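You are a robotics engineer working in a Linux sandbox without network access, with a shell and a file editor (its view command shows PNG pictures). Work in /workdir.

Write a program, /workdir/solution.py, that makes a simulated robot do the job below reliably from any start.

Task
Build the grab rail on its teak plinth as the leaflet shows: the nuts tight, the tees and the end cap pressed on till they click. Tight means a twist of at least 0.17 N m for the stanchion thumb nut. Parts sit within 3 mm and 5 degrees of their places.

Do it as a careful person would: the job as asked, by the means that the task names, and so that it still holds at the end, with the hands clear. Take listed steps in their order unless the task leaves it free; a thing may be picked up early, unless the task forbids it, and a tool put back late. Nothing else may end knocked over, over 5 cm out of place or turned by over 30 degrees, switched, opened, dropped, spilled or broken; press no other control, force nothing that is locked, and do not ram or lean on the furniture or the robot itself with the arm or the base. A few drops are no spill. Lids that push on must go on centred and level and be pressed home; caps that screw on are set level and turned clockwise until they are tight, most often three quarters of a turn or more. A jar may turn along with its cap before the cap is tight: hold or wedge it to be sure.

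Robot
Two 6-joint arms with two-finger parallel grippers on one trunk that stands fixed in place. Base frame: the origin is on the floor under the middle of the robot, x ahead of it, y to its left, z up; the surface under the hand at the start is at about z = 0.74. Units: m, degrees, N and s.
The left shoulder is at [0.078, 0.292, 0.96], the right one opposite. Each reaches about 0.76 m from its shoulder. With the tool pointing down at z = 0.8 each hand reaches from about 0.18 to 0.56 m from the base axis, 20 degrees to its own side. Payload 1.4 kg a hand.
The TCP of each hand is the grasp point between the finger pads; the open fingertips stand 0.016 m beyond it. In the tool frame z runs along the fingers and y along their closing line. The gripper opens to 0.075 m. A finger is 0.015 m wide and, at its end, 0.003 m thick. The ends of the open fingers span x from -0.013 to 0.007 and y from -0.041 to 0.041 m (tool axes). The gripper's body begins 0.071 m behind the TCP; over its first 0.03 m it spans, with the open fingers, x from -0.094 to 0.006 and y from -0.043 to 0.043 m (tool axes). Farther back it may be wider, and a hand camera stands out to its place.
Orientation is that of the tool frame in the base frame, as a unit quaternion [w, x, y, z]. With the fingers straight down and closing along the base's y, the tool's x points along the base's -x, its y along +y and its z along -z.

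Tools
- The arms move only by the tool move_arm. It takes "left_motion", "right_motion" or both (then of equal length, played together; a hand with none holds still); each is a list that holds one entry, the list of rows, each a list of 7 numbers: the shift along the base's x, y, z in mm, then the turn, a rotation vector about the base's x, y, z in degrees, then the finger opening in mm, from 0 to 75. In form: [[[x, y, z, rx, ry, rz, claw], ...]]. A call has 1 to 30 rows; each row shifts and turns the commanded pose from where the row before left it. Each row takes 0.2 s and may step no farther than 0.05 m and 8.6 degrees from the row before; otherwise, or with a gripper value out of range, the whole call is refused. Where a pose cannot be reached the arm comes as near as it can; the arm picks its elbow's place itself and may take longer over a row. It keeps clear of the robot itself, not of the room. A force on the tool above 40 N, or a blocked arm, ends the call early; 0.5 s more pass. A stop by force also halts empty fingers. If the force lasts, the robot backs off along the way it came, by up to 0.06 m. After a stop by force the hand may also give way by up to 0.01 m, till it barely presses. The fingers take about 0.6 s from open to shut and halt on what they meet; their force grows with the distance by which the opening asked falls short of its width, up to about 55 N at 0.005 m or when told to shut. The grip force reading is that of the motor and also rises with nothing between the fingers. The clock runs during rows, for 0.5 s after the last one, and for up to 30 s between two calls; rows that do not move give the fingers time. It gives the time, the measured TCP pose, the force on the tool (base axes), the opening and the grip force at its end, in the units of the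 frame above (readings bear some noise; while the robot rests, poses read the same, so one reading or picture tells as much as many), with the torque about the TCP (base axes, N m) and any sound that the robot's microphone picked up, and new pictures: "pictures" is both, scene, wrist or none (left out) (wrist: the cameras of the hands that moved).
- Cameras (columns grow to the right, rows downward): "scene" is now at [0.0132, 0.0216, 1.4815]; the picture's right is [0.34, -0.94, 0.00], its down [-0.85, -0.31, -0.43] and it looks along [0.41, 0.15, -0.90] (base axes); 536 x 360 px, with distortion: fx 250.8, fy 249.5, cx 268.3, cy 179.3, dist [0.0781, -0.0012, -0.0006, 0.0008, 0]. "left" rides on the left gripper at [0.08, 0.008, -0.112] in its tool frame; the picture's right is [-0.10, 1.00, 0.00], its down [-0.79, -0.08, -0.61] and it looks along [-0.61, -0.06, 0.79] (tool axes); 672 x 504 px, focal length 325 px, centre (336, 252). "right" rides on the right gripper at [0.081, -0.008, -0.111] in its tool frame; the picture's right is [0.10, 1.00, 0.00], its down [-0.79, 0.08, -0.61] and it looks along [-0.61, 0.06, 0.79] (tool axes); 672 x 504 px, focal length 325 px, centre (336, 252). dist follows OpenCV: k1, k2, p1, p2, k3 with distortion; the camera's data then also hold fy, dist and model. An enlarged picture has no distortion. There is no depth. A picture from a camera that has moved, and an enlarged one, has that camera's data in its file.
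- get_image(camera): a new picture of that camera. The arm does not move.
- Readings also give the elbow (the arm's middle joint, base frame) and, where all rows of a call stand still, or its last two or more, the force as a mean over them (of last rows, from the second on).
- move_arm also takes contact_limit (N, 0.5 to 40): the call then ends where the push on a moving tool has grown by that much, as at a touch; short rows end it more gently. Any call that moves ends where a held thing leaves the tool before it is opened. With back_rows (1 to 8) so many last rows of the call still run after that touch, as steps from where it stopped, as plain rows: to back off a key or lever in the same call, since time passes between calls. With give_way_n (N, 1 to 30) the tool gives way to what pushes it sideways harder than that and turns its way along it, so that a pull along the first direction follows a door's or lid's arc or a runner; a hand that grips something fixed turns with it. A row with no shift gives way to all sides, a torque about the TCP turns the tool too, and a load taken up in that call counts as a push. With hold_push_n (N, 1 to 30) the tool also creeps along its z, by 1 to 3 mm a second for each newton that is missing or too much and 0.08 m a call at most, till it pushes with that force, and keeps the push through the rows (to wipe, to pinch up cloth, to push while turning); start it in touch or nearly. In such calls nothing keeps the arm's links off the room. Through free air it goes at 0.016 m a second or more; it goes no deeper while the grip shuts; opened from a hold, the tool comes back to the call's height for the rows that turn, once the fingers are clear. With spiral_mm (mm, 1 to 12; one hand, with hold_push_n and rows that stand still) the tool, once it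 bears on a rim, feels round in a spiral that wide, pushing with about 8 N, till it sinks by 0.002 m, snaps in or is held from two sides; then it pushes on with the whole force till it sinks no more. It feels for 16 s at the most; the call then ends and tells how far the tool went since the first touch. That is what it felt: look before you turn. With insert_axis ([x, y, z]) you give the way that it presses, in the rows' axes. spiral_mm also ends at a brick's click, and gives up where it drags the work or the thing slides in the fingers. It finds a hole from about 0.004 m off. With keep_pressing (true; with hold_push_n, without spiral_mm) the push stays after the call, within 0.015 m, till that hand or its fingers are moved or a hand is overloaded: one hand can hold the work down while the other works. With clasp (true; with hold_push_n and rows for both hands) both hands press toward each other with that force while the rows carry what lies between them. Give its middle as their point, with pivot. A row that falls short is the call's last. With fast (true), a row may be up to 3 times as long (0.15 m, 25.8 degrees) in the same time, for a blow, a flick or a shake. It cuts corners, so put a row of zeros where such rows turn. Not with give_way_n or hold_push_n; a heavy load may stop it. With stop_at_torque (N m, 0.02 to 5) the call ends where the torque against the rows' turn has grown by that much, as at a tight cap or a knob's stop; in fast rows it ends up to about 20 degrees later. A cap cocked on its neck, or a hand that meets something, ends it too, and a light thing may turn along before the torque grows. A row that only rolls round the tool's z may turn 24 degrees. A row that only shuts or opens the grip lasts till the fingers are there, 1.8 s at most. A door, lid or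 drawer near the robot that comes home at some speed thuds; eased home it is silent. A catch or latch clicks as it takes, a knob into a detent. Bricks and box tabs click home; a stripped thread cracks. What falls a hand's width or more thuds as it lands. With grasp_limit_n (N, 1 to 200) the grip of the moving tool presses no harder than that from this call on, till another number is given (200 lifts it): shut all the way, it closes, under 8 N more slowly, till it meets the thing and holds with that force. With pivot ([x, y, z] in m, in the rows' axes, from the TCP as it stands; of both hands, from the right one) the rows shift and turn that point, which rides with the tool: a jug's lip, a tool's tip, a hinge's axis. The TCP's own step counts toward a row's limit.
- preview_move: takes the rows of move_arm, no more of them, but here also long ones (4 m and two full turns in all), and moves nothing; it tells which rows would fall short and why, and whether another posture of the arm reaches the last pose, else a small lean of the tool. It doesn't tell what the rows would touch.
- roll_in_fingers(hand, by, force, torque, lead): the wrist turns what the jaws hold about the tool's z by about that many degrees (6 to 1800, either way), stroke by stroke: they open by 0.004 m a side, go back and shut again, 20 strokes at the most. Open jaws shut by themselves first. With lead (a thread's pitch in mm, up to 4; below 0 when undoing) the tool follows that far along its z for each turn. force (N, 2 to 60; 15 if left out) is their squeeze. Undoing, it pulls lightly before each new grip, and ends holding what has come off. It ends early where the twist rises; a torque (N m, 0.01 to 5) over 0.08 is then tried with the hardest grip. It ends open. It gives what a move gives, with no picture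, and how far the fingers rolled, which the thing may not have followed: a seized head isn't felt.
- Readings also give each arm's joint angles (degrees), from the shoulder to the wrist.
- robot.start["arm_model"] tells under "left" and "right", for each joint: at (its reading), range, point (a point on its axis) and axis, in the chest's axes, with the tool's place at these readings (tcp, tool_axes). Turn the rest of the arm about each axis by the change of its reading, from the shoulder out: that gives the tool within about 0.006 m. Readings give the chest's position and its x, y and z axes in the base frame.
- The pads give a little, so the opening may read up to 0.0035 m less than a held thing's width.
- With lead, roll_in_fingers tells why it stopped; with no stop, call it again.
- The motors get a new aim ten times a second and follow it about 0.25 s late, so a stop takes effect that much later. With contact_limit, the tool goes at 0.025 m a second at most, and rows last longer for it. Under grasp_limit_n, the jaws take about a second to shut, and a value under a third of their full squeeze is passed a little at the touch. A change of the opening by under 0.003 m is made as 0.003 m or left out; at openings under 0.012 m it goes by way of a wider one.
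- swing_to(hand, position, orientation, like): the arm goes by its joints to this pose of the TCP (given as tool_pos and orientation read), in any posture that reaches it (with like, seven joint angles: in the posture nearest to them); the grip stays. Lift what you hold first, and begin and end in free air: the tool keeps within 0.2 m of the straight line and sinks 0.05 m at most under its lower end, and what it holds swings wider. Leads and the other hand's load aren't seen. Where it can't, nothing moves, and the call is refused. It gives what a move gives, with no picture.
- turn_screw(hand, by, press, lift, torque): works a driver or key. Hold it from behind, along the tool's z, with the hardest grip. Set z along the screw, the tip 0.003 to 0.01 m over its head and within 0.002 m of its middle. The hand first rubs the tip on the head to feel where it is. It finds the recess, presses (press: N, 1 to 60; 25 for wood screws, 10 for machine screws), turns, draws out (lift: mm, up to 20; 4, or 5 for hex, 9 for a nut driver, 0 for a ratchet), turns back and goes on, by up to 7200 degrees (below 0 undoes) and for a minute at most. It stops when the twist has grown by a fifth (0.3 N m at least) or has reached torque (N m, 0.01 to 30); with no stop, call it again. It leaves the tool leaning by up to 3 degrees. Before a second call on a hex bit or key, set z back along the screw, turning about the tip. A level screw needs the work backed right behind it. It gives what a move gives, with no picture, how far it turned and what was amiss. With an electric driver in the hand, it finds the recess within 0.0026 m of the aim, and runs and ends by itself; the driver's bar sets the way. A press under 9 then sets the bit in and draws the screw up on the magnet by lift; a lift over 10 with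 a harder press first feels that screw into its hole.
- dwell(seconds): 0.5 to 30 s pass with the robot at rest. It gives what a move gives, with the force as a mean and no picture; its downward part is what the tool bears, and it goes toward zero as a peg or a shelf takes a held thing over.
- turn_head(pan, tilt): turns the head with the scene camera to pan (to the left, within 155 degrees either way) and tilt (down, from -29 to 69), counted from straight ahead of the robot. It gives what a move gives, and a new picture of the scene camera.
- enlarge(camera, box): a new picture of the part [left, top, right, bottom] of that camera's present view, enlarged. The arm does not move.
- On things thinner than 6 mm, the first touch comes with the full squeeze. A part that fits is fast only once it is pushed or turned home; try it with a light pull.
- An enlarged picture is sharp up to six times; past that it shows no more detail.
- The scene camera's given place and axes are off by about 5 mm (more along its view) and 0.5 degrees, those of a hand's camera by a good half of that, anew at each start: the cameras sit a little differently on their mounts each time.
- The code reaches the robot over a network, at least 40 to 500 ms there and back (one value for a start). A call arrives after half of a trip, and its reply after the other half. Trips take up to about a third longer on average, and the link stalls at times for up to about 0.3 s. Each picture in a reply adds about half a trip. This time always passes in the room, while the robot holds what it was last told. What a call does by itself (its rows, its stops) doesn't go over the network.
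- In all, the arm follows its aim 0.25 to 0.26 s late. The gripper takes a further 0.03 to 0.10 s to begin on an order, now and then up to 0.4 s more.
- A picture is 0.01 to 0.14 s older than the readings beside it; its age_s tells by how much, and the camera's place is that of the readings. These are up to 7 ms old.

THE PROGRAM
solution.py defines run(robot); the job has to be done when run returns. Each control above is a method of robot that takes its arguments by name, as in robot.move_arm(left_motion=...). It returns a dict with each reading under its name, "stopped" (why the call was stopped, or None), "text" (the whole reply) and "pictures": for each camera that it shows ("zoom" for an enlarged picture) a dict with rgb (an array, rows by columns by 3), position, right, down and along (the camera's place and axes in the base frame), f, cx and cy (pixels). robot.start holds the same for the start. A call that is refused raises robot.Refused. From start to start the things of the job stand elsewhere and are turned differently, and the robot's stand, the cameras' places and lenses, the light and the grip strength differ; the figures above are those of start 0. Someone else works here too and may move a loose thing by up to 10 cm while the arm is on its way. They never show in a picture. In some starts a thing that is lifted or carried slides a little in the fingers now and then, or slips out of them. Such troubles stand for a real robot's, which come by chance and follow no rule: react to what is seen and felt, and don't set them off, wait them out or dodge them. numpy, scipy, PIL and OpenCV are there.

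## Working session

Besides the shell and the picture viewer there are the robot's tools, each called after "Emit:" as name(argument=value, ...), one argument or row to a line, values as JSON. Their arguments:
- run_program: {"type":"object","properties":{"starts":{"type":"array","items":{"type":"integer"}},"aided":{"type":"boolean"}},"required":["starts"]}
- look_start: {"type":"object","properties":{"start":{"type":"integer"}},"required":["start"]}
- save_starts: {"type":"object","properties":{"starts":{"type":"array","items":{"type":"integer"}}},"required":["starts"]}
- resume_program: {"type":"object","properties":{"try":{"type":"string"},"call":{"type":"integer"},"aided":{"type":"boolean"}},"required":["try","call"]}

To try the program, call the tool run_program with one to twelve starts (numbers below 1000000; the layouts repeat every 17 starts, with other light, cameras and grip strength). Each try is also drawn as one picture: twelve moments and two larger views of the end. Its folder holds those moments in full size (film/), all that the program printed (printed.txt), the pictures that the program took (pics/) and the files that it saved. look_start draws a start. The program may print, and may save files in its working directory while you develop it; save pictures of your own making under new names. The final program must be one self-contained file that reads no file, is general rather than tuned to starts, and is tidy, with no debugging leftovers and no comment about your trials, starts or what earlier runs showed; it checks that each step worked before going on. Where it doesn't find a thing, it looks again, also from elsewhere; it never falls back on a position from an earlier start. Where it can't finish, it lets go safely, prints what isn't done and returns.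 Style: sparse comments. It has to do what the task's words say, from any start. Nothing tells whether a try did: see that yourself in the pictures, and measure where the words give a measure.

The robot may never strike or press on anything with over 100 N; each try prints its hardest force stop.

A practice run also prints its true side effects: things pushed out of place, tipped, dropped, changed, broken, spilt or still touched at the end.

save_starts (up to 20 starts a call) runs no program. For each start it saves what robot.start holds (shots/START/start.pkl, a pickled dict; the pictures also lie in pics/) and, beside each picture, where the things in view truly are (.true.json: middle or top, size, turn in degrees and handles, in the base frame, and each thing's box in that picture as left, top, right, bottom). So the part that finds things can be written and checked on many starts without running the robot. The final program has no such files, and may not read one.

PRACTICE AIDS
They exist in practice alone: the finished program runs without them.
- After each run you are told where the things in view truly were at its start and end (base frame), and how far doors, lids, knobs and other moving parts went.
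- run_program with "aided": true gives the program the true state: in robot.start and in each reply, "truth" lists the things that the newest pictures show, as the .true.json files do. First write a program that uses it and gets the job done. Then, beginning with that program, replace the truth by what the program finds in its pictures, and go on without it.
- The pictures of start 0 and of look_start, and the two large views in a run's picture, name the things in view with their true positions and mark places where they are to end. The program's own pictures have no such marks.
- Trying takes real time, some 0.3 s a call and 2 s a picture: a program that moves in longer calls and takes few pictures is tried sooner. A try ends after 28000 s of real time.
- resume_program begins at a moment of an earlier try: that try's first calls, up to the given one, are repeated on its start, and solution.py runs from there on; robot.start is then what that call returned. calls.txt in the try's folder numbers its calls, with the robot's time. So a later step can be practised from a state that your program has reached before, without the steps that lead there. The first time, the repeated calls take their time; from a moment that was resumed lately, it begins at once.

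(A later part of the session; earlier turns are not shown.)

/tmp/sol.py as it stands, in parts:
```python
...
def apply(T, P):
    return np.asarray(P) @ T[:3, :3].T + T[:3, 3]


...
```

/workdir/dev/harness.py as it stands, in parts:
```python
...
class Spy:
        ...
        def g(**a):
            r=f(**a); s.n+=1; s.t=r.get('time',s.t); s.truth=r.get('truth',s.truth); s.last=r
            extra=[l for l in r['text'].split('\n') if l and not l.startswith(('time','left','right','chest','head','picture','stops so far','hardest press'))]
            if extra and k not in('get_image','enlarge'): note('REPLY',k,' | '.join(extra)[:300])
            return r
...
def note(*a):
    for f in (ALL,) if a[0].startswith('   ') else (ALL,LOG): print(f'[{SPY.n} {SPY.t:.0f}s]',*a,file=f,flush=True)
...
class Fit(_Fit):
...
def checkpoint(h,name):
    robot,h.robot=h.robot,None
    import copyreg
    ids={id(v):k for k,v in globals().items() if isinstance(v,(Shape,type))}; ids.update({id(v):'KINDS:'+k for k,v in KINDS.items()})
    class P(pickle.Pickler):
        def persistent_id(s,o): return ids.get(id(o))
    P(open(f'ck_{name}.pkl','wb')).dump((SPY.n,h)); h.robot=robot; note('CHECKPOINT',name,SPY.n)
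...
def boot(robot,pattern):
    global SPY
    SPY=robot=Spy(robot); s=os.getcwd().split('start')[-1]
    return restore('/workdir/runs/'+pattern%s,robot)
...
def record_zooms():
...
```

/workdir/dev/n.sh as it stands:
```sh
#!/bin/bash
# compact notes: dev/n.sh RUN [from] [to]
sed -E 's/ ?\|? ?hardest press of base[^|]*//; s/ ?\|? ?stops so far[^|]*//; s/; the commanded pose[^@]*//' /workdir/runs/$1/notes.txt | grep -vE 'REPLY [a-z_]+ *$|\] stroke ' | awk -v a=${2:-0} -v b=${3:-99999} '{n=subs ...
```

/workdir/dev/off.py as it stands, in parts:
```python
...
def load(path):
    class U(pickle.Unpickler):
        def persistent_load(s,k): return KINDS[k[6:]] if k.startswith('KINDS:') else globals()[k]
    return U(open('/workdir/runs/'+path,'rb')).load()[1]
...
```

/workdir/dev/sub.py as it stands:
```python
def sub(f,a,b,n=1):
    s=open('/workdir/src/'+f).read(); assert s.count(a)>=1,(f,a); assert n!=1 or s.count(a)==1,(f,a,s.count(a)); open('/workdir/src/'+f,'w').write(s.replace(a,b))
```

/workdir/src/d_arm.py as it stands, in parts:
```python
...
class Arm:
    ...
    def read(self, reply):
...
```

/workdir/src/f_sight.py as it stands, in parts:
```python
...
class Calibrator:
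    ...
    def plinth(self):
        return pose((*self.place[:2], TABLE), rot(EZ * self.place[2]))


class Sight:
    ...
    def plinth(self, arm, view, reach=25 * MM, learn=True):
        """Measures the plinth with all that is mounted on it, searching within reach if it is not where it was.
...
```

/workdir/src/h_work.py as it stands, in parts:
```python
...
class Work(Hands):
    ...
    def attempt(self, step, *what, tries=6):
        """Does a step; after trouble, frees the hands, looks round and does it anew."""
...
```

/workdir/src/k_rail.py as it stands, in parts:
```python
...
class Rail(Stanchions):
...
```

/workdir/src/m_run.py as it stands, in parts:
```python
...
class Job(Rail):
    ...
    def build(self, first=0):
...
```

```bash
cd /workdir && cat src/k_rail.py src/m_run.py; cat dev/harness.py; cat dev/full.py
```

```text
# The tube's place is given by the y (mm) of its head's shoulder on the plinth.
TUBE_LENGTH, TUBE_HOME, CAP_HOME, CAP_DEPTH = 260, 120, -123, 17
TUBE_AT_TEE, TUBE_IN_GRIP, TUBE_BEARS_GRIP, TUBE_AT_LAST_TEE, TUBE_THROUGH = (y + TUBE_LENGTH for y in (120, 60, -45, -80, -100))


def on_rail(y):
    return shift(0, y * MM, RAIL_HEIGHT * MM)


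class Rail(Stanchions):
    def tube_place(self):
        self.world.settle()
        return (inv(self.world.plinth.pose) @ self.world.one('tube').pose)[1, 3] / MM

    def tube_tool(self, y):
        """The pose of the left tool that holds the tube in the tees at that place."""
        roll = (inv(self.world.plinth.pose) @ self.left.tool() @ self.left.load.grip)[:3, 0]
        return self.tool_for(self.left, on_rail(y) @ turn(EY, math.degrees(math.atan2(-roll[2], roll[0]))))

    def face_tee(self, slant):
        """Turns the right hand's camera on the left tee, looking about so many degrees from above."""
        world, eye, views = self.world, self.right, []
        for swing, pitch, y, distance in itertools.product(range(0, 81, 20), range(-30, 41, 10), (130, 90), (0.19, 0.23, 0.27)):
            R = turn(EZ, swing) @ pointing(EY, pitch)
            sight = R[:3, :3] @ eye.mount[:3, :3] @ (0, -0.35, 0.94)
            cost = abs(math.degrees(math.atan2(sight[0], -sight[2])) - slant) / 10 + 3 * abs(sight[1]) + 15 * distance + (130 - y) / 50
            views.append((cost, (world.plinth.pose @ on_rail(y))[:3, 3], pose(R=world.plinth.pose[:3, :3]) @ R, 0.37, distance))
        eye.claw = 75
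        if not self.take_view(eye, views, world.obstacles(eye)):
            raise Failed('no place from which to watch the tube')

    def watch_tube(self, arm):
        self.check_load(arm)
        view = self.look(self.right)
        if not self.sight.plinth(self.right, view, learn=False):
            raise Missing('the plinth is not where it was')
        close = self.look(self.right, (self.world.plinth.pose @ on_rail(140))[:3, 3], 58 * MM)
        close.pose = view.pose
        if not self.sight.watched(arm, close):
            raise Missing('the tube is not in the fingers as it should be')

    def start_tube(self):
        """Puts the tube's tip into the left tee, while the right hand watches."""
        arm, seat = self.bring('tube', turns(on_rail(TUBE_AT_TEE), EY, range(-40, 41, 10)), EY, 28, 35, [self.left])
        for _ in range(4):
            for slant in (0, 55):
                self.face_tee(slant)
                self.watch_tube(arm)
            self.line_up(arm, seat, EY, 14, box((0,), (-TUBE_LENGTH, 40 - TUBE_LENGTH), (0,)), self.watch_tube)
            self.shove(TUBE_AT_TEE + 2)
            if self.shove(TUBE_AT_TEE - 13) > TUBE_AT_TEE - 7:
                self.wiggle(arm, self.tube_tool(TUBE_AT_TEE - 4), EY, 5 * MM)
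            if self.shove(TUBE_AT_TEE - 18) < TUBE_AT_TEE - 9:
                return self.shove(TUBE_AT_TEE - 28)
            self.glide(arm, self.tube_tool(TUBE_AT_TEE + 22), 5)
        raise Failed('the tube does not go into the left tee')

    def shove(self, y):
        """Pushes the tube on toward that place; gives the place that it got to."""
        self.advance(self.left, self.tube_tool(y))
        note('shove', '%.0f %.1f' % (y, self.tube_place()), gap(self.tube_tool(y), self.left.tool()) / UNITS, self.left.force, self.right.force)
        return self.tube_place()

    def bring_grip(self, take=True):
        seats = [seat for end in turns(on_rail(0), EZ, (0, 180)) for seat in turns(end, EY, range(-40, 41, 10))]
        return self.bring('grip', seats, EZ, 55, 50, [self.right], take)

    def hold_grip(self):
        """Holds the leather grip between the tees."""
        arm, seat = self.bring_grip()
        ends = box((0,), (-76, 76), (0,))
        self.measure(arm)
        self.line_up(arm, seat, EZ, 37, ends, within=1.5 * MM)
        self.advance(arm, self.tool_for(arm, seat, (0, 0, 6)))
        self.measure(arm)
        for attempt in range(4):
            self.run_up(arm, self.tool_for(arm, seat), -EZ, True)
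            self.measure(arm)
            error = apply(inv(self.world.plinth.pose) @ arm.load.pose, ends) - apply(seat, ends)
            note('grip', error.ravel() / MM, arm.force)
            if np.abs(error).max() < (1 + attempt / 3) * MM:
                return
        if np.abs(error).max() > 3 * MM:
            raise Failed('the grip does not go between the tees')

    def stroke_end(self, tool, width, start):
        """How far the tube can be pushed from a place by a tool that has that pose in the tube's frame."""
        arm, world, tube = self.left, self.world, self.world.all('tube')
        places = np.r_[np.arange(start, TUBE_HOME, -8), TUBE_HOME]
        q = arm.solve(np.array([world.plinth.pose @ on_rail(y) @ tool for y in places]))
        good = arm.room(q) > 3
        for rows, alone in ((places > TUBE_THROUGH - 10, False), (places <= TUBE_THROUGH - 10, True)):
            if (rows & good).any():
                good[rows & good] = world.clearance(arm, q[rows & good], width, world.obstacles(arm, tube, alone), most=8 * MM) > 2.5 * MM
        return places[max(0, np.argmin(np.r_[good, False]) - 1)]

    def retake_tube(self):
        """Pinches the tube, which lies in the tees, where it can be pushed farthest; by its head if that gets it home."""
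        arm, world, tube = self.left, self.world, self.world.one('tube')
        place, obstacles, options = self.tube_place(), world.obstacles(arm, [tube]), []
        for (y, width), side, pitch, roll in itertools.product(((9, 29), (12, 29), (-22, 22), (-45, 22), (-70, 22)), SIDES,
                                                               range(-45, 46, 15), range(-30, 31, 15)):
            tool = shift(y=y * MM) @ turn(EY, roll) @ turn(EZ, side * 90) @ pointing(EY, pitch) @ shift(MM, 0, (-3 if y < 10 else -8) * MM)
            options.append(Grasp(tool, width, abs(pitch) / 30 + abs(roll) / 20 + (9 - y) / 5 * (y < 9) + (y > 9)))
        best, farthest = None, place - 15 if place > TUBE_HOME + 15 else math.inf
        for grasp in sorted(options, key=lambda grasp: grasp.cost):
            T = world.plinth.pose @ on_rail(place) @ grasp.tool
            q = arm.solve(np.array([T, drawn_back(T, 45 * MM)]))
            if arm.room(q).min() > 4 and world.clearance(arm, q, grasp.opening, obstacles, most=8 * MM).min() > 3 * MM:
                end = self.stroke_end(grasp.tool, grasp.width, place)
                if end < farthest - 10 or end == TUBE_HOME:
                    best, farthest = grasp, end
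                if end == TUBE_HOME:
                    break
        if not best:
            raise Failed('no way to push the tube on')
        note('retake', best.tool[:3, 3] / MM, best.tool[:3, 2], best.tool[:3, 0], farthest)
        arm.claw = best.opening
        self.travel(arm, arm.solve(drawn_back(world.plinth.pose @ on_rail(place) @ best.tool, 45 * MM)))
        self.sight.plinth(arm, self.look(arm))
        if not self.sight.in_tees(self.look(arm, tube.pose[:3, 3], 50 * MM), tube):
            raise Missing('the tube is not where it was')
        T = tube.pose @ best.tool
        self.run_up(arm, drawn_back(T, 25 * MM), T[:3, 2])
        self.run_up(arm, drawn_back(T, 25 * MM), T[:3, 2], again=True)
        self.advance(arm, T)
        self.set_claw(arm, 0)
        if abs(arm.width + 1 - best.width) > 4:
            raise Missing('the fingers did not close on the tube')
        arm.load, tube.grip, tube.seat = tube, inv(arm.tool()) @ tube.pose, None
        tube.grip[1, 3] = inv(best.tool)[1, 3]
        arm.lag, arm.busy = np.zeros(6), True
        self.balance_tube()
        return farthest

    def leave_tube(self):
        """Lets go of the tube; while most of it is outside, it tips in the left tee."""
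        tube, place = self.left.load, self.tube_place()
        self.advance(self.left, self.tube_tool(place))
        self.release(self.left)
        self.left.busy = False
        tube.seat = on_rail(100) @ turn(EX, -np.interp(place, (235, 275, 320), (0, 1.5, 4.5))) @ shift(y=(place - 100) * MM)
        self.withdraw(self.left)

    def balance_tube(self):
        """Has the left hand bear so much that the tube does not tip in the left tee."""
        arm, place = self.left, self.tube_place()
        moment = arm.load.kind.weight * (place - 212) - 45 * (self.right.load is None)
        arm.weight = moment / (place + inv(arm.load.grip)[1, 3] / MM - 100) if place > TUBE_AT_LAST_TEE - 10 else 0.0
        arm.weight_at = np.zeros(3)

    def give_way(self, y):
        """Moves the line of the push to where the tees have drawn the hand, for a tube that is held askew jams."""
        arm, aim, way = self.left, self.tube_tool(y), self.world.plinth.pose[:3, 1]
        J = arm.jacobian(arm.q, aim[:3, 3])
        error, bend = gap(aim, arm.tool()), J @ (J[:3].T @ way / STIFFNESS)
        error -= bend * (error[:3] @ way) / (bend[:3] @ way)
        arm.load.grip = inv(moved(aim, 0.7 * error)) @ aim @ arm.load.grip

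    def free_grip(self):
        if self.right.load:
            self.right.busy = False
            self.let_go(self.right, on_rail(0))
            self.park(self.right)

    def feed(self, goal):
        """Pushes the tube on in short steps; where it meets a rim, the grip or the tube is waggled to lead its tip in."""
        snags, aim = [], self.tube_place()
        while (place := self.tube_place()) > goal + 3:
            hard = aim < place - 9
            aim = max(aim - 11, place - 18, goal - max(0, place - aim))
            self.balance_tube()
            reached = self.shove(aim)
            if reached < TUBE_IN_GRIP + 4 and abs(reached - TUBE_AT_LAST_TEE) > 9:
                self.give_way(aim)
            if hard and reached > place - 2:
                snags, aim = [snag for snag in snags if snag < place + 12] + [place], place - 4
                if len(snags) > 6:
                    raise Failed('the tube does not go through')
                self.shove(place + 2)
                if place < TUBE_BEARS_GRIP:
                    self.free_grip()
                    self.balance_tube()
                if self.right.load:
                    self.wiggle(self.right, self.right.tool(), EY, 5 * MM)
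                else:
                    tee = self.world.plinth.pose @ on_rail(100)
                    self.wiggle(self.left, self.tube_tool(place), tee[:3, 1], (2.5 + 0.6 * len(snags)) * DEG, tee[:3, 3], 2.5 + len(snags) / 2)

    def thread_tube(self):
        """Pushes the tube through the left tee, the grip and the right tee, till its head is home."""
        left, right = self.arms
        if self.world.one('tube').seat is None:
            self.bring_grip(take=False)
            self.start_tube()
            left.busy = True
            try:
                self.attempt(self.hold_grip, tries=3)
                self.feed(TUBE_IN_GRIP)
            except Exception:
                left.busy = False
                raise
            right.busy = True
        while True:
            if left.load:
                tool = inv(self.world.plinth.pose @ on_rail(self.tube_place())) @ self.tube_tool(self.tube_place())
                end = self.stroke_end(tool, left.width, self.tube_place())
            else:
                end = self.retake_tube()
            self.feed(max(end, TUBE_THROUGH))
            if end <= TUBE_THROUGH:
                self.free_grip()
                self.feed(max(end, TUBE_HOME + 8))
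            if end == TUBE_HOME:
                return self.seat_tube()
            self.leave_tube()

    def seat_tube(self):
        """Pushes on till the head stops at the left tee, and takes that for its place."""
        for y in (TUBE_HOME - 4, TUBE_HOME - 14):
            self.shove(y)
        error = self.tube_place() - TUBE_HOME
        if abs(error) > 8:
            raise Failed('the tube does not go home')
        self.left.load.grip = self.left.load.grip @ shift(y=-error * MM)
        self.shove(TUBE_HOME - 4)

    def back_tube(self):
        """Has the left hand hold the tube's head against the left tee."""
        if not self.left.load:
            self.park(self.right)
            self.retake_tube()
            self.seat_tube()

    def set_cap(self):
        """Presses the cap on while the left hand backs the tube's head."""
        seats = turns(on_rail(CAP_HOME) @ turn(EX, 90), EZ, range(0, 360, 10))
        if not self.left.load:
            self.bring('cap', seats, -EY, CAP_DEPTH + 20, 62, [self.right], False)
        self.back_tube()
        arm, seat = self.bring('cap', seats, -EY, CAP_DEPTH + 20, 62, [self.right])
        self.enter(arm, seat, -EY, CAP_DEPTH, 6, np.zeros((1, 3)))
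        self.advance(arm, self.tool_for(arm, seat, (0, -4, 0)), 2.5)
        way = self.world.plinth.pose[:3, 1]
        if not self.press({arm: self.tool_for(arm, seat, (0, -2, 0)), self.left: self.tube_tool(TUBE_HOME)}, {arm: 42 * way, self.left: -44 * way}):
            raise Failed('the cap does not click')
        self.let_go(arm, seat)

    def inspect(self):
        """A close view of the rail from the head, placed by the plinth."""
        self.park(self.right)
        region = apply(self.world.plinth.pose, box((-80, 80), (-160, 160), (0, 130)))
        view = scene_views(self.robot, 5, [region])[1][0]
        if not self.sight.plinth(None, view, learn=False):
            raise Missing('the plinth is not where it was')
        return view

    def centre_grip(self):
        """Slides the grip along the tube to the middle between the tees."""
        world, arm, grip = self.world, self.right, self.world.one('grip')
        for tries in range(6):
            offset = self.sight.grip_offset(self.inspect())
            if offset is None:
                raise Missing('the grip is not to be seen between the tees')
            if abs(offset) < 0.7 + 0.15 * tries:
                return
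            self.back_tube()
            move = self.moves(grip, grip.pose, [(grip.pose, 0)], [arm], lift=10 * MM * EZ)
            if not move:
                raise Failed('the grip is out of reach')
            arm.claw = move.grasp.opening
            self.travel(arm, arm.solve(drawn_back(grip.pose @ move.grasp.tool, 45 * MM)))
            self.measure(arm)
            T, way = grip.pose @ move.grasp.tool, -np.sign(offset) * world.plinth.pose[:3, 1]
            self.glide(arm, T, 8)
            for again in (False, True):
                self.run_up(arm, T, way, again)
            self.set_claw(arm, 0, grip.kind.squeeze)
            goal = shift(*(abs(offset) * MM * way)) @ arm.tool()
            for _ in range(4):
                self.advance(arm, goal, 1)
                note('nudge', gap(arm.tool(), goal)[:3] / MM, arm.force)
                if gap(arm.tool(), goal)[:3] @ way < 0.4 * MM:
                    break
            self.set_claw(arm, move.grasp.opening)
            self.withdraw(arm)
        raise Failed('the grip does not stay in the middle')

    def finish(self):
        """Centres the grip, takes both hands away and looks at the result."""
        self.centre_grip()
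        if self.left.load:
            self.leave_tube()
        self.park(self.left)
        view, tube = self.inspect(), self.world.one('tube')
        tube.seat = on_rail(TUBE_HOME)
        offset, cap = self.sight.grip_offset(view), self.sight.seated(view, self.world.one('cap'), box((0,), (0, 3, -3), (0,)) / MM)
        note('RESULT', offset, cap is not None and cap[:3, 3] / MM)
        if offset is None or abs(offset) > 1.6:
            raise Failed('the grip has slid off the middle')
        if cap is None or abs(cap[1, 3] / MM - CAP_HOME) > 2:
            self.back_tube()
            raise Failed('the tube and its cap are not home')

    def recover(self):
        left = self.left
        if left.busy and not self.holds(left):
            self.world.one('tube').seat = on_rail(self.tube_place()) if self.tube_place() < TUBE_IN_GRIP + 8 else None
            left.busy = False
        if left.busy and self.tube_place() < TUBE_IN_GRIP + 8:
            if not left.in_step:
                self.regain_step(left)
            self.leave_tube()
        super().recover()


# ---------------------------------------------------------------- the whole job

class Job(Rail):
    def steps(self):
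        sides = {1: 'left', -1: 'right'}
        return ([('finding the parts', self.begin), ('making room', self.make_room)]
                + [(f'the {sides[side]} {name}', self.lay, name, side) for name in ('pad', 'stanchion') for side in SIDES]
                + [(f'nut {k + 1}', self.fasten, stud) for k, stud in enumerate(box((50, -50), (100, -100), (0,))[[0, 2, 1, 3]])]
                + [(f'the {sides[side]} tee', self.set_tee, side) for side in SIDES]
                + [('the grip and the tube', self.thread_tube), ('the end cap', self.set_cap), ('centring the grip', self.finish)])

    def begin(self):
        if not self.world.things:
            self.survey()
        for arm in self.arms:
            self.calibrate(arm)
        self.world.skew = (self.world.plinth.middle - self.plinth_from_head) * (1, 1, 0)
        self.survey()

    def give_up(self):
        """Lays down what the hands hold and takes them away."""
        for _ in range(3):
            try:
                if self.right.busy:
                    self.right.busy = False
                    self.let_go(self.right, on_rail(0))
                self.recover()
                for arm in self.arms:
                    self.park(arm)
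                return
            except Exception as trouble:
                print('While letting go:', trouble)

    def build(self, first=0):
        steps = self.steps()
        for k, (name, *step) in enumerate(steps[first:], first):
            try:
                self.attempt(*step)
            except Exception as trouble:
                print(f'Stopped at {name}: {trouble}. Not done:', ', '.join(step[0] for step in steps[k:]))
                return self.give_up()
            checkpoint(self, k + 1)
        print('The grab rail is built.')


def run(robot):
    job = Job(robot)
    job.wake()
    job.build()
# dev only: loaded after the sources; truth-based survey, notes, fit pictures, checkpoints
import pickle,os,time,json
from PIL import Image
np.set_printoptions(precision=1,suppress=True,linewidth=200)
NAMES={'teak plinth':'plinth','stanchion pad':'pad','rail stanchion':'stanchion','stanchion thumb nut':'nut','tee fitting':'tee','rail end cap':'cap','leather grip':'grip','grab rail tube':'tube','tube rest':'rest','grab rail leaflet':'leaflet'}
def truth_pose(t):
    n=NAMES[t['name']]; c=np.array(t['centre']); sh=KINDS[n].shape
    if n in('tube','grip'): R=turn(EZ,t['yaw']+180)
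    elif n=='tee' and t['tilt']>45: R=turn(EZ,t['yaw']-90)@turn(EY,90)
    else: R=turn(EZ,wrap(t['yaw']+90,180))
    return pose(c-R[:3,:3]@sh.middle,R[:3,:3])
class Spy:
    def __init__(s,r): s.r=r; s.start=r.start; s.Refused=r.Refused; s.n=0; s.t=0; s.truth=[]; s.texts=[]
    def __getattr__(s,k):
        f=getattr(s.r,k)
        def g(**a):
            r=f(**a); s.n+=1; s.t=r.get('time',s.t); s.truth=r.get('truth',s.truth); s.last=r
            extra=[l for l in r['text'].split('\n') if l and not l.startswith(('time','left','right','chest','head','picture','stops so far','hardest press'))]
            if extra and k not in('get_image','enlarge'): note('REPLY',k,' | '.join(extra)[:300])
            return r
        return g
SPY=None; LOG=open('notes.txt','w')
ALL=open('all.txt','w')
def note(*a):
    for f in (ALL,) if a[0].startswith('   ') else (ALL,LOG): print(f'[{SPY.n} {SPY.t:.0f}s]',*a,file=f,flush=True)
_Fit=Fit; os.makedirs('fits',exist_ok=True); _last=[None,None,0]
class Fit(_Fit):
    def __init__(s,view,frame,parts,spread,reaches,blockers=()):
        super().__init__(view,frame,parts,spread,reaches,blockers)
        if _last[0] is not view: _last[0]=view; _last[1]=view.rgb.astype(np.uint8).copy(); _last[2]=SPY.n
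        uv=view.project(apply(s.seen,s.points)); e=s.errors(s.x)
        for p,ee,ww in zip(uv,e,s.weight):
            cv2.circle(_last[1],tuple((p*16).astype(int)),16,(0,255,0) if ww>.3 and abs(ee)<2*s.scale else (255,0,255),-1,cv2.LINE_AA,4)
        Image.fromarray(_last[1]).save(f'fits/{_last[2]:04d}.jpg',quality=88)
        name=[k.name for k in KINDS.values() if k.shape is parts[0][0]]
        note('   fit',*name,'share %.2f n %.0f'%(s.share,s.count),s.x[:3]/MM,s.x[3:]/DEG)
def truth_survey(h):
    r=h.robot.turn_head(pan=5,tilt=58); T={}
    for t in h.robot.start.get('truth',[])+r['truth']: T[t['name'],tuple(np.round(t['centre'],2))]=t
    h.world.things=[Thing(NAMES[t['name']],truth_pose(t)) for t in T.values() if t['name'] in NAMES]
    for t in T.values():
        if t['name'].startswith(('teal','blue')):
            c=np.array(t['centre'])[:2]-(.085*t['name'].startswith('blue'),0); h.world.corner=c-(.07,-.813)
            h.world.clutter=[Shape([Solid(box((c[0]/MM-35,c[0]/MM+205),(c[1]/MM-88,c[1]/MM+88),(740,778)))])]
    if not h.world.all('rest'): h.world.things.append(Thing('rest',h.world.all('grip')[0].pose@shift(-.029,0,-.029)))
    if not h.world.all('leaflet'): h.world.things.append(Thing('leaflet',h.world.all('rest')[0].pose@shift(.2,.04,0)))
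    note('things',[t.name for t in h.world.things],h.world.corner*1e3)
    h.sight.calibrator.forget_place(h.world.plinth.pose,8,1)
def checkpoint(h,name):
    robot,h.robot=h.robot,None
    import copyreg
    ids={id(v):k for k,v in globals().items() if isinstance(v,(Shape,type))}; ids.update({id(v):'KINDS:'+k for k,v in KINDS.items()})
    class P(pickle.Pickler):
        def persistent_id(s,o): return ids.get(id(o))
    P(open(f'ck_{name}.pkl','wb')).dump((SPY.n,h)); h.robot=robot; note('CHECKPOINT',name,SPY.n)
def restore(path,robot):
    class U(pickle.Unpickler):
        def persistent_load(s,k): return KINDS[k[6:]] if k.startswith('KINDS:') else globals()[k]
    n,h=U(open(path,'rb')).load(); h.robot=robot; robot.n=n; return h
def nearest_truth(thing):
    c=[t for t in SPY.truth if NAMES.get(t['name'])==thing.name]
    return min(c,key=lambda t:norm(t['centre']-thing.middle)) if c else None
_measure=Hands.measure
def _m(h,arm,*a,**k):
    v=_measure(h,arm,*a,**k); P=nearest_truth(h.world.plinth)
    if P:
        ep=h.world.plinth.middle-P['centre']; t=arm.load and nearest_truth(arm.load)
        if t: e=arm.load.middle-t['centre']; note('   TRUTH',arm.name,arm.load.name,'rel',(e-ep)/MM,'plinth',ep/MM,'yaw %.0f'%heading(-arm.tool()[:3,0]))
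    return v
Hands.measure=_m
def nut_truth(n):
    t=nearest_truth(n); return t and ('%.1f'%((t['centre'][2]-TABLE)/MM),t['yaw'])
def resurvey(h):
    for a in h.arms: h.park(a)
    r=h.robot.turn_head(pan=5,tilt=58); w=h.world; keep=[t for t in w.things if t.seat is not None or t.name=='plinth']
    new=[Thing(NAMES[t['name']],truth_pose(t)) for t in r['truth'] if t['name'] in NAMES]
    new=[t for t in new if not any(k.name==t.name and norm(k.middle-t.middle)<(.2 if t.name=='plinth' else .015) for k in keep)]
    for n in('rest','leaflet'):
        if not any(t.name==n for t in new): new+=w.all(n)
    w.things=keep+new; note('things',[t.name for t in new])
LAG=open('lag.txt','w')
def lag_log(arm,k): print(arm.name[0],arm.load.name if arm.load else '-',arm.run_ups,*np.round(np.r_[arm.q/DEG,arm.sides,(arm.aim-arm.q)/DEG],3),file=LAG,flush=True)
def boot(robot,pattern):
    global SPY
    SPY=robot=Spy(robot); s=os.getcwd().split('start')[-1]
    return restore('/workdir/runs/'+pattern%s,robot)
def rel_truth(h,thing):
    t=nearest_truth(thing); P=nearest_truth(h.world.plinth)
    return t and P and ((np.array(t['centre'])-P['centre'])/MM,t['yaw'],t.get('tilt'))
_restore=restore
def restore(path,robot):
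    h=_restore(path,robot)
    for a in h.arms: a.__dict__.setdefault('busy',False)
    for t in h.world.all('tee'):
        if t.seat is not None: t.seat[2,3]=RAIL_HEIGHT*MM
    return h

_restore2=restore
def restore(path,robot):
    h=_restore2(path,robot); h.sight.__dict__.setdefault('sights',[EX,EZ]); [a.__dict__.setdefault('weight',0.) for a in h.arms]; return h

def staged(h,steps):
    try:
        for name,f in steps: f(); checkpoint(h,name)
    except BaseException:
        checkpoint(h,'fail'); raise

import traceback
def note_trouble(h,step,e):
    tb=traceback.extract_tb(e.__traceback__)
    note('TROUBLE',step.__name__,type(e).__name__,e,'@','>'.join(f.name for f in tb[1:]), tb[-1].lineno if not isinstance(e,Failed) else '')
_restore3=restore
def restore(path,robot):
    h=_restore3(path,robot); [a.__dict__.setdefault('way_out',EZ) for a in h.arms]
    for t in h.world.things: t.kind=KINDS[t.name]; t.shape=t.kind.shape
    return h
_restore4=restore
def restore(path,robot):
    h=_restore4(path,robot)
    for a in h.arms:
        if not hasattr(a,'lens'): a.lens=View(pickle.load(open('/workdir/shots/0/start.pkl','rb'))['pictures'][a.name])
    return h
def record_zooms():
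    _look=Body.look_at
    def look(h,arm,thing=None,*a):
        v=_look(h,arm,thing,*a)
        if thing is not None and thing.shape.radius<SMALL:
            h.world.settle(); h.target=thing; checkpoint(h,'z%d'%SPY.n); d=dict(vars(v)); d['rgb']=d['rgb'].astype(np.uint8)
            pickle.dump((arm.name,thing.pose,d,[d],nearest_truth(thing),nearest_truth(h.world.plinth)),open('z%d.pkl'%SPY.n,'wb'))
        return v
    Body.look_at=look
_restore5=restore
def restore(path,robot):
    h=_restore5(path,robot); h.world.__dict__.setdefault('skew',np.zeros(3)); return h
_restore6=restore
def restore(path,robot):
    h=_restore6(path,robot); [a.__dict__.setdefault('weight_at',np.zeros(3)) for a in h.arms]; return h
import glob,traceback
for _f in sorted(glob.glob('/workdir/src/*.py'))+['/workdir/dev/harness.py']: exec(compile(open(_f).read(),_f,'exec'))
def run(robot):
    global SPY
    SPY=robot=Spy(robot); h=Job(robot)
    h.wake(); h.build()
    note('END',[(t['name'],t['centre'],t['yaw']) for t in robot.truth if t['name'] in NAMES])
```

```bash
cd /workdir && cp -r src bak/src_9 && python3 - <<'E'
exec(open('/workdir/dev/sub.py').read())
sub('k_rail.py',"for slant in (0, 55):","for slant in (55, 0, 55):")
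E
cat > solution.py <<'E'
import glob,traceback
for _f in sorted(glob.glob('/workdir/src/*.py'))+['/workdir/dev/harness.py']: exec(compile(open(_f).read(),_f,'exec'))
def tube_truth(h):
    T={t['name']:t for t in h.robot.truth}; t=T.get('grab rail tube'); P=T.get('teak plinth'); g=T.get('leather grip')
    return t and P and ((np.array(t['centre'])-P['centre'])/MM,t['yaw'],t.get('tilt'),'plinth',np.array(P['centre'])/MM,P['yaw'],'grip',g and (np.array(g['centre'])-P['centre'])/MM)
def run(robot):
    s=os.getcwd().split('start')[-1]
    h=boot(robot,'052_start%s/ck_12.pkl')
    _w=Rail.watch_tube
    def watch(h,arm):
        _w(h,arm); note('  watched',apply(inv(h.world.plinth.pose)@arm.load.pose,TUBE.middle)/MM-(0,0,25.5),'truth',tube_truth(h))
    Rail.watch_tube=watch
    _s=Rail.shove
    def shove(h,y):
        r=_s(h,y); h.robot.get_image(camera='scene'); note('  truth',tube_truth(h)); return r
    Rail.shove=shove
    h.attempt(h.thread_tube,tries=2); checkpoint(h,13)
    record_zooms()
    h.build(13)
E
```

```text
(no output)
```

Emit:
resume_program(
  try="052_start5",
  call=630,
  aided=true,
)

```text
start 5: the program crashed; ended at 1447 s after 143 calls; force stops 0; side effects: wj rail is still touched; wj grip is still touched; picture: runs/058_start5/film.png
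truly, at the start (base frame, m): teak plinth middle [0.416, 0.147, 0.763], turned -92.0 degrees; stanchion pad middle [0.372, 0.343, 0.744], turned -85.0 degrees; rail stanchion middle [0.418, 0.409, 0.773], turned -92.0 degrees; stanchion pad middle [0.394, -0.058, 0.744], turned -96.0 degrees; rail stanchion middle [0.362, -0.162, 0.773], turned -108.0 degrees; leather grip middle [0.595, 0.199, 0.769], turned -177.0 degrees; grab rail tube middle [0.536, 0.205, 0.764], turned -177.0 degrees; tee fitting middle [0.535, 0.419, 0.755], turned 106.0 degrees; tee fitting middle [0.504, -0.145, 0.755], turned 104.0 degrees; stanchion thumb nut middle [0.6, 0.457, 0.747], turned -71.0 degrees; stanchion thumb nut middle [0.584, -0.238, 0.747], turned 161.0 degrees; stanchion thumb nut middle [0.609, -0.067, 0.747], turned 150.0 degrees; rail end cap middle [0.621, -0.001, 0.753], turned -137.0 degrees; teal vinyl pleat middle [0.34, -0.318, 0.756], turned 0.0 degrees; blue vinyl bolster middle [0.425, -0.318, 0.759], turned 0.0 degrees; white vinyl pleat middle [0.51, -0.318, 0.756], turned 0.0 degrees
truly, at the end (base frame, m): teak plinth middle [0.416, 0.147, 0.763], turned -93.0 degrees; stanchion pad middle [0.421, 0.246, 0.767], turned -93.0 degrees; rail stanchion middle [0.421, 0.246, 0.804], turned -93.0 degrees; stanchion pad middle [0.411, 0.046, 0.767], turned -92.0 degrees; rail stanchion middle [0.411, 0.047, 0.804], turned -93.0 degrees; leather grip middle [0.405, 0.138, 0.814], turned -8.0 degrees; grab rail tube middle [0.447, 0.34, 0.835], turned -112.0 degrees; tee fitting middle [0.411, 0.047, 0.842], turned 87.0 degrees; stanchion thumb nut middle [0.37, 0.249, 0.782], turned 84.0 degrees; stanchion thumb nut middle [0.47, 0.244, 0.782], turned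 -104.0 degrees; stanchion thumb nut middle [0.361, 0.049, 0.782], turned 178.0 degrees; rail end cap middle [0.621, -0.001, 0.753], turned -137.0 degrees; tube rest middle [0.567, 0.198, 0.755], turned -87.0 degrees; grab rail leaflet middle [0.761, 0.12, 0.873], turned -89.0 degrees; blue vinyl bolster middle [0.425, -0.318, 0.759], turned 0.0 degrees; teal vinyl pleat middle [0.34, -0.318, 0.756], turned 0.0 degrees
Traceback (most recent call last):
  File "solution.py", line 17, in run
    h.attempt(h.thread_tube,tries=2); checkpoint(h,13)
    ~~~~~~~~~^^^^^^^^^^^^^^^^^^^^^^^
  File "/workdir/src/h_work.py", line 32, in attempt
    self.recover()
    ~~~~~~~~~~~~^^
  File "/workdir/src/k_rail.py", line 315, in recover
    self.leave_tube()
    ~~~~~~~~~~~~~~~^^
  File "/workdir/src/k_rail.py", line 141, in leave_tube
    self.advance(self.left, self.tube_tool(place))
    ~~~~~~~~~~~~^^^^^^^^^^^^^^^^^^^^^^^^^^^^^^^^^^
  File "/workdir/src/g_hands.py", line 87, in advance
    path, start = self.lines({arm: T}, length)[arm], arm.middle()
                  ~~~~~~~~~~^^^^^^^^^^^^^^^^^^
  File "/workdir/src/g_hands.py", line 59, in lines
    raise Failed(f'the {arm.name} arm cannot reach')
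<run_path>.Failed: the left arm cannot reach
```

```bash
cd /workdir && W=220 dev/n.sh 058_start5 | head -150
```

```text
[638 1228s] pick grip [-1.1  0.5 -0.4] [-6.9  1.2  0.3] [  8.   69.2  46.3  57.8  87.8 101.9]
[653 1260s] pick tube [ 1.2 -0.3  1.4] [ 2.8 -0.6  1.7] [  9.7  65.7  50.8  69.5 100.7 104.9]
[659 1269s]   watched [ -0.5 306.8  81.7] truth (array([ 12., 299.,  84.]), -9.0, 88, 'plinth', array([416., 147., 763.]), -93.0, 'grip', array([ -33., -263.,   -7.]))
[662 1272s]   watched [ -3.3 307.   82.6] truth (array([ 12., 299.,  84.]), -9.0, 88, 'plinth', array([416., 147., 763.]), -93.0, 'grip', array([ -33., -263.,   -7.]))
[665 1275s]   watched [ -3.4 302.4  84.3] truth (array([ 12., 299.,  84.]), -9.0, 88, 'plinth', array([416., 147., 763.]), -93.0, 'grip', array([ -33., -263.,   -7.]))
[668 1279s]   watched [  0.9 276.5  83.9] truth (array([ 15., 274.,  85.]), -10.0, 88, 'plinth', array([416., 147., 763.]), -93.0, 'grip', array([ -33., -263.,   -7.]))
[668 1279s] line_up 0 [ 0.4 13.9  0.1  0.5 13.8 -0.7] [ 1.1 -0.3  0.2]
[669 1281s] shove 382 381.8 [ 1.9 -0.3  0.7  0.1 -0.   0. ] [ 3.7  2.2 -3.7] [ 0.2 -0.8 -1.1]
[670 1281s]   truth (array([ 16., 263.,  88.]), -5.0, 90, 'plinth', array([416., 147., 763.]), -93.0, 'grip', None)
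[671 1283s] shove 367 368.1 [-0.3  1.1 -0.1  0.2 -0.  -0.1] [ 3.7  2.6 -2. ] [ 0.8 -0.8 -0.8]
[672 1283s]   truth (array([ 13., 249.,  87.]), -6.0, 89, 'plinth', array([416., 147., 763.]), -93.0, 'grip', None)
[673 1284s] shove 362 363.2 [ 0.9  1.1  1.   0.2 -0.  -0.4] [ 2.6  1.4 -3.1] [ 0.2  0.2 -1.6]
[674 1284s]   truth (array([ 14., 244.,  88.]), -6.0, 90, 'plinth', array([416., 147., 763.]), -93.0, 'grip', None)
[675 1286s] shove 352 352.0 [ 0.1 -0.   0.3 -0.2  0.  -0.2] [ 3.7  2.  -2.7] [ 0.5 -1.  -1. ]
[676 1286s]   truth (array([ 12., 232.,  88.]), -7.0, 89, 'plinth', array([416., 147., 763.]), -93.0, 'grip', None)
[683 1299s] pick grip [-0.8  1.7  0.9] [0.1 1.1 1.3] [ 30.   38.1 106.4  32.2  91.2  -2. ]
[684 1301s] pick again [0.8 0.1 1.1] [-0.7 -1.3  1.9]
[690 1314s] line_up 0 [-0.8  0.8 33.8 -1.6  0.8 33.8] [-0.  -0.4 -0.3]
[692 1318s] line_up 1 [ 0.6  0.8 35.3  0.7  0.8 35.1] [0.1 0.  0. ]
[696 1324s] grip [ 0.2  1.8 -0.5 -0.6  1.8  1.9] [1.2 1.7 1.2]
[698 1326s] grip [0.  2.5 3.4 0.7 2.5 3.4] [2.9 5.3 0.2]
[700 1329s] grip [-0.   1.7 -1.6 -0.4  1.7 -0.1] [3.3 6.5 0.2]
[702 1332s] grip [-0.6  0.7 -0.9 -0.4  0.7 -1.5] [ 1.9  3.9 -0.5]
[703 1334s] shove 340 339.0 [-1.2 -0.8 -1.3  0.1 -0.  -0.2] [ 0.4  2.2 -3.5] [0.6 0.9 1.8]
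[704 1334s]   truth (array([ 12., 220.,  89.]), -5.0, 90, 'plinth', array([416., 147., 763.]), -93.0, 'grip', array([ 0., -1., 85.]))
[705 1335s] shove 329 335.5 [-1.5  6.7  0.5  0.9 -0.   0.1] [ 2.3  3.1 -2.2] [-0.2 -0.2  0.1]
[706 1335s]   truth (array([ 11., 217.,  90.]), 0.0, 91, 'plinth', array([416., 147., 763.]), -93.0, 'grip', array([-1., -2., 84.]))
[707 1337s] shove 318 333.1 [-1.  15.3  0.8  2.7 -0.1  0.8] [ 0.3  5.7 -1.7] [-0.3  0.2  1. ]
[708 1337s]   truth (array([ 10., 216.,  91.]), 1.0, 91, 'plinth', array([416., 147., 763.]), -93.0, 'grip', array([-1., -3., 84.]))
[709 1339s] shove 315 333.9 [-1.3 18.8  0.5  2.9 -0.1  1.1] [ 0.4  5.9 -1.9] [ 0.2 -2.2  0.7]
[710 1339s]   truth (array([ 10., 216.,  90.]), 1.0, 91, 'plinth', array([416., 147., 763.]), -93.0, 'grip', array([-1., -3., 84.]))
[711 1341s] shove 335 336.2 [-2.4  1.2 -2.   0.5 -0.   0.4] [-3.3 -2.9 -4. ] [-0.3 -3.   0.2]
[712 1341s]   truth (array([ 10., 216.,  88.]), -8.0, 89, 'plinth', array([416., 147., 763.]), -93.0, 'grip', array([-1., -3., 84.]))
[714 1350s] shove 319 332.9 [-0.4 14.3  2.1  3.  -0.2  0.7] [ 2.2  4.4 -3.5] [0.5 4.8 1. ]
[715 1350s]   truth (array([ 11., 216.,  92.]), 3.0, 91, 'plinth', array([416., 147., 763.]), -93.0, 'grip', array([-2., -3., 81.]))
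[716 1351s] shove 315 333.4 [-0.4 18.5  1.7  3.3 -0.2  0.8] [-3.   6.2 -1.9] [-1.3  0.1  0.6]
[717 1351s]   truth (array([ 11., 216.,  92.]), 3.0, 91, 'plinth', array([416., 147., 763.]), -93.0, 'grip', array([-2., -3., 81.]))
[718 1353s] shove 335 336.7 [-1.1  1.8 -1.4  0.6 -0.   0.1] [-3.4 -2.6 -3.1] [-0.2 -1.1  0.3]
[719 1353s]   truth (array([ 12., 216.,  88.]), -8.0, 89, 'plinth', array([416., 147., 763.]), -93.0, 'grip', array([-2., -3., 81.]))
[721 1361s] shove 319 324.2 [-1.   4.8  0.4  1.1 -0.1  0.2] [ 2.9  1.9 -2.8] [-1.3 -2.9 -1.8]
[722 1361s]   truth (array([ 11., 206.,  90.]), -3.0, 90, 'plinth', array([416., 147., 763.]), -93.0, 'grip', array([-7., -4., 70.]))
[723 1362s] shove 315 321.5 [-1.4  6.3 -0.4  0.9 -0.   0.4] [ 2.7  2.9 -2.6] [-2.7 -1.8 -1.7]
[724 1362s]   truth (array([ 11., 203.,  89.]), -5.0, 90, 'plinth', array([416., 147., 763.]), -93.0, 'grip', array([-7., -4., 70.]))
[725 1364s] shove 314 317.9 [ 0.1  4.3 -0.4  0.7 -0.   0.6] [ 3.3  1.5 -3. ] [-1.9 -1.6 -1.4]
[726 1364s]   truth (array([ 10., 198.,  89.]), -7.0, 89, 'plinth', array([416., 147., 763.]), -93.0, 'grip', array([-7., -4., 70.]))
[727 1365s] shove 309 312.1 [ 0.4  2.9 -0.2  0.4 -0.   0.6] [ 3.8  2.7 -2.9] [-3.  -2.7 -1.6]
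[728 1365s]   truth (array([ 10., 193.,  88.]), -8.0, 89, 'plinth', array([416., 147., 763.]), -93.0, 'grip', array([-7., -4., 70.]))
[731 1369s] retake [-0. 10.  3.] [ 0. -0. -1.] [-0.  1. -0.] 159.60574697267486
[740 1396s] shove 301 310.1 [  4.6   8.7 -24.6   1.2  -0.1  -0.6] [ 2.5  3.4 -1.1] [-1.  -1.5 -1.3]
[741 1396s]   truth (array([ 11., 193.,  79.]), -65.0, 84, 'plinth', array([416., 147., 763.]), -93.0, 'grip', array([-4., -4., 71.]))
[742 1398s] shove 292 308.8 [  4.9  18.  -10.4   2.9  -0.1  -0.4] [0.8 5.  2.2] [-1.3 -1.1 -0.8]
[743 1398s]   truth (array([ 12., 193.,  78.]), -69.0, 83, 'plinth', array([416., 147., 763.]), -93.0, 'grip', array([-4., -4., 72.]))
[744 1400s] shove 290 306.4 [ 4.3 18.1 -5.1  3.6 -0.2  0. ] [-3.6  3.7  4.8] [-1.5 -1.2 -1.8]
[745 1400s]   truth (array([ 13., 193.,  76.]), -74.0, 82, 'plinth', array([416., 147., 763.]), -93.0, 'grip', array([-4., -4., 72.]))
[746 1401s] shove 310 310.9 [ 5.5  1.6 -4.7  1.6 -0.1 -0.3] [-5.5 -3.9  6.5] [-0.6 -1.3 -1. ]
[747 1401s]   truth (array([ 15., 193.,  73.]), -83.0, 80, 'plinth', array([416., 147., 763.]), -93.0, 'grip', array([-4., -4., 72.]))
[749 1409s] shove 293 306.5 [ 9.  14.8 -5.3  3.  -0.2 -1.1] [2.  4.2 5.6] [-3.3 -5.5 -0.9]
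[750 1409s]   truth (array([ 16., 194.,  73.]), -83.0, 80, 'plinth', array([416., 147., 763.]), -93.0, 'grip', array([-4., -4., 72.]))
[751 1411s] shove 288 305.7 [ 5.8 20.2  1.2  4.  -0.2 -0.4] [-2.9  5.2  6.1] [-3.1 -5.5 -0.3]
[752 1411s]   truth (array([ 17., 194.,  73.]), -86.0, 80, 'plinth', array([416., 147., 763.]), -93.0, 'grip', array([-4., -4., 72.]))
[753 1412s] shove 308 310.1 [ 6.8  3.1  0.6  1.9 -0.1 -0.4] [-6.4 -3.5  8.6] [-3.6 -7.5 -0.1]
[754 1412s]   truth (array([ 19., 193.,  72.]), -95.0, 79, 'plinth', array([416., 147., 763.]), -93.0, 'grip', array([-4., -4., 72.]))
[756 1421s] shove 292 305.3 [ 9.7 15.2  1.3  3.7 -0.2 -1.4] [0.7 4.2 7.3] [-2.4 -5.  -1.4]
[757 1421s]   truth (array([ 20., 194.,  72.]), -95.0, 79, 'plinth', array([416., 147., 763.]), -93.0, 'grip', array([-8., -4., 65.]))
[758 1423s] shove 287 303.7 [ 6.6 19.4  3.2  4.3 -0.2 -0.7] [0.  4.7 7.5] [-2.6 -3.7 -1.9]
[759 1423s]   truth (array([ 21., 194.,  72.]), -98.0, 79, 'plinth', array([416., 147., 763.]), -93.0, 'grip', array([-7., -4., 65.]))
[760 1424s] shove 307 309.6 [ 5.4  3.8  1.8  2.1 -0.1 -0.2] [-5.9 -4.1  9.1] [-2.6 -4.2 -1.1]
[761 1424s]   truth (array([ 23., 193.,  71.]), -104.0, 79, 'plinth', array([416., 147., 763.]), -93.0, 'grip', array([-7., -4., 65.]))
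[763 1433s] shove 292 304.5 [10.  14.8  2.4  3.6 -0.2 -1.4] [1.9 3.4 7.3] [-2.2 -3.  -0.3]
[764 1433s]   truth (array([ 25., 194.,  72.]), -103.0, 79, 'plinth', array([416., 147., 763.]), -93.0, 'grip', array([-9., -4., 61.]))
[765 1435s] shove 286 303.0 [ 6.3 19.7  4.5  4.1 -0.2 -0.6] [-1.2  3.9  6.6] [-2.5 -3.4  0.3]
[766 1435s]   truth (array([ 26., 194.,  72.]), -106.0, 79, 'plinth', array([416., 147., 763.]), -93.0, 'grip', array([-9., -4., 61.]))
[767 1436s] shove 306 308.1 [ 5.6  3.5  2.5  2.4 -0.1 -0.3] [-5.7 -4.   9.1] [-1.5 -3.  -0.8]
[768 1436s]   truth (array([ 28., 193.,  71.]), -110.0, 79, 'plinth', array([416., 147., 763.]), -93.0, 'grip', array([-9., -4., 61.]))
[770 1444s] shove 290 303.5 [11.4 14.4  3.2  3.5 -0.2 -1.7] [-0.1  3.3  7.9] [-2.2 -3.2 -1.2]
[771 1444s]   truth (array([ 30., 193.,  72.]), -110.0, 79, 'plinth', array([416., 147., 763.]), -93.0, 'grip', array([-11.,  -9.,  51.]))
[772 1446s] shove 285 302.5 [ 6.1 20.6  4.6  4.2 -0.2 -0.6] [-0.8  5.   9.1] [-2.  -3.8 -1. ]
[773 1446s]   truth (array([ 31., 193.,  72.]), -112.0, 79, 'plinth', array([416., 147., 763.]), -93.0, 'grip', array([-11.,  -9.,  51.]))
[773 1446s] TROUBLE thread_tube Failed the left arm cannot reach @ thread_tube>feed>shove>shove>advance>lines 
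[773 1446s] TROUBLE thread_tube Failed the left arm cannot reach @ recover>leave_tube>advance>lines 
```

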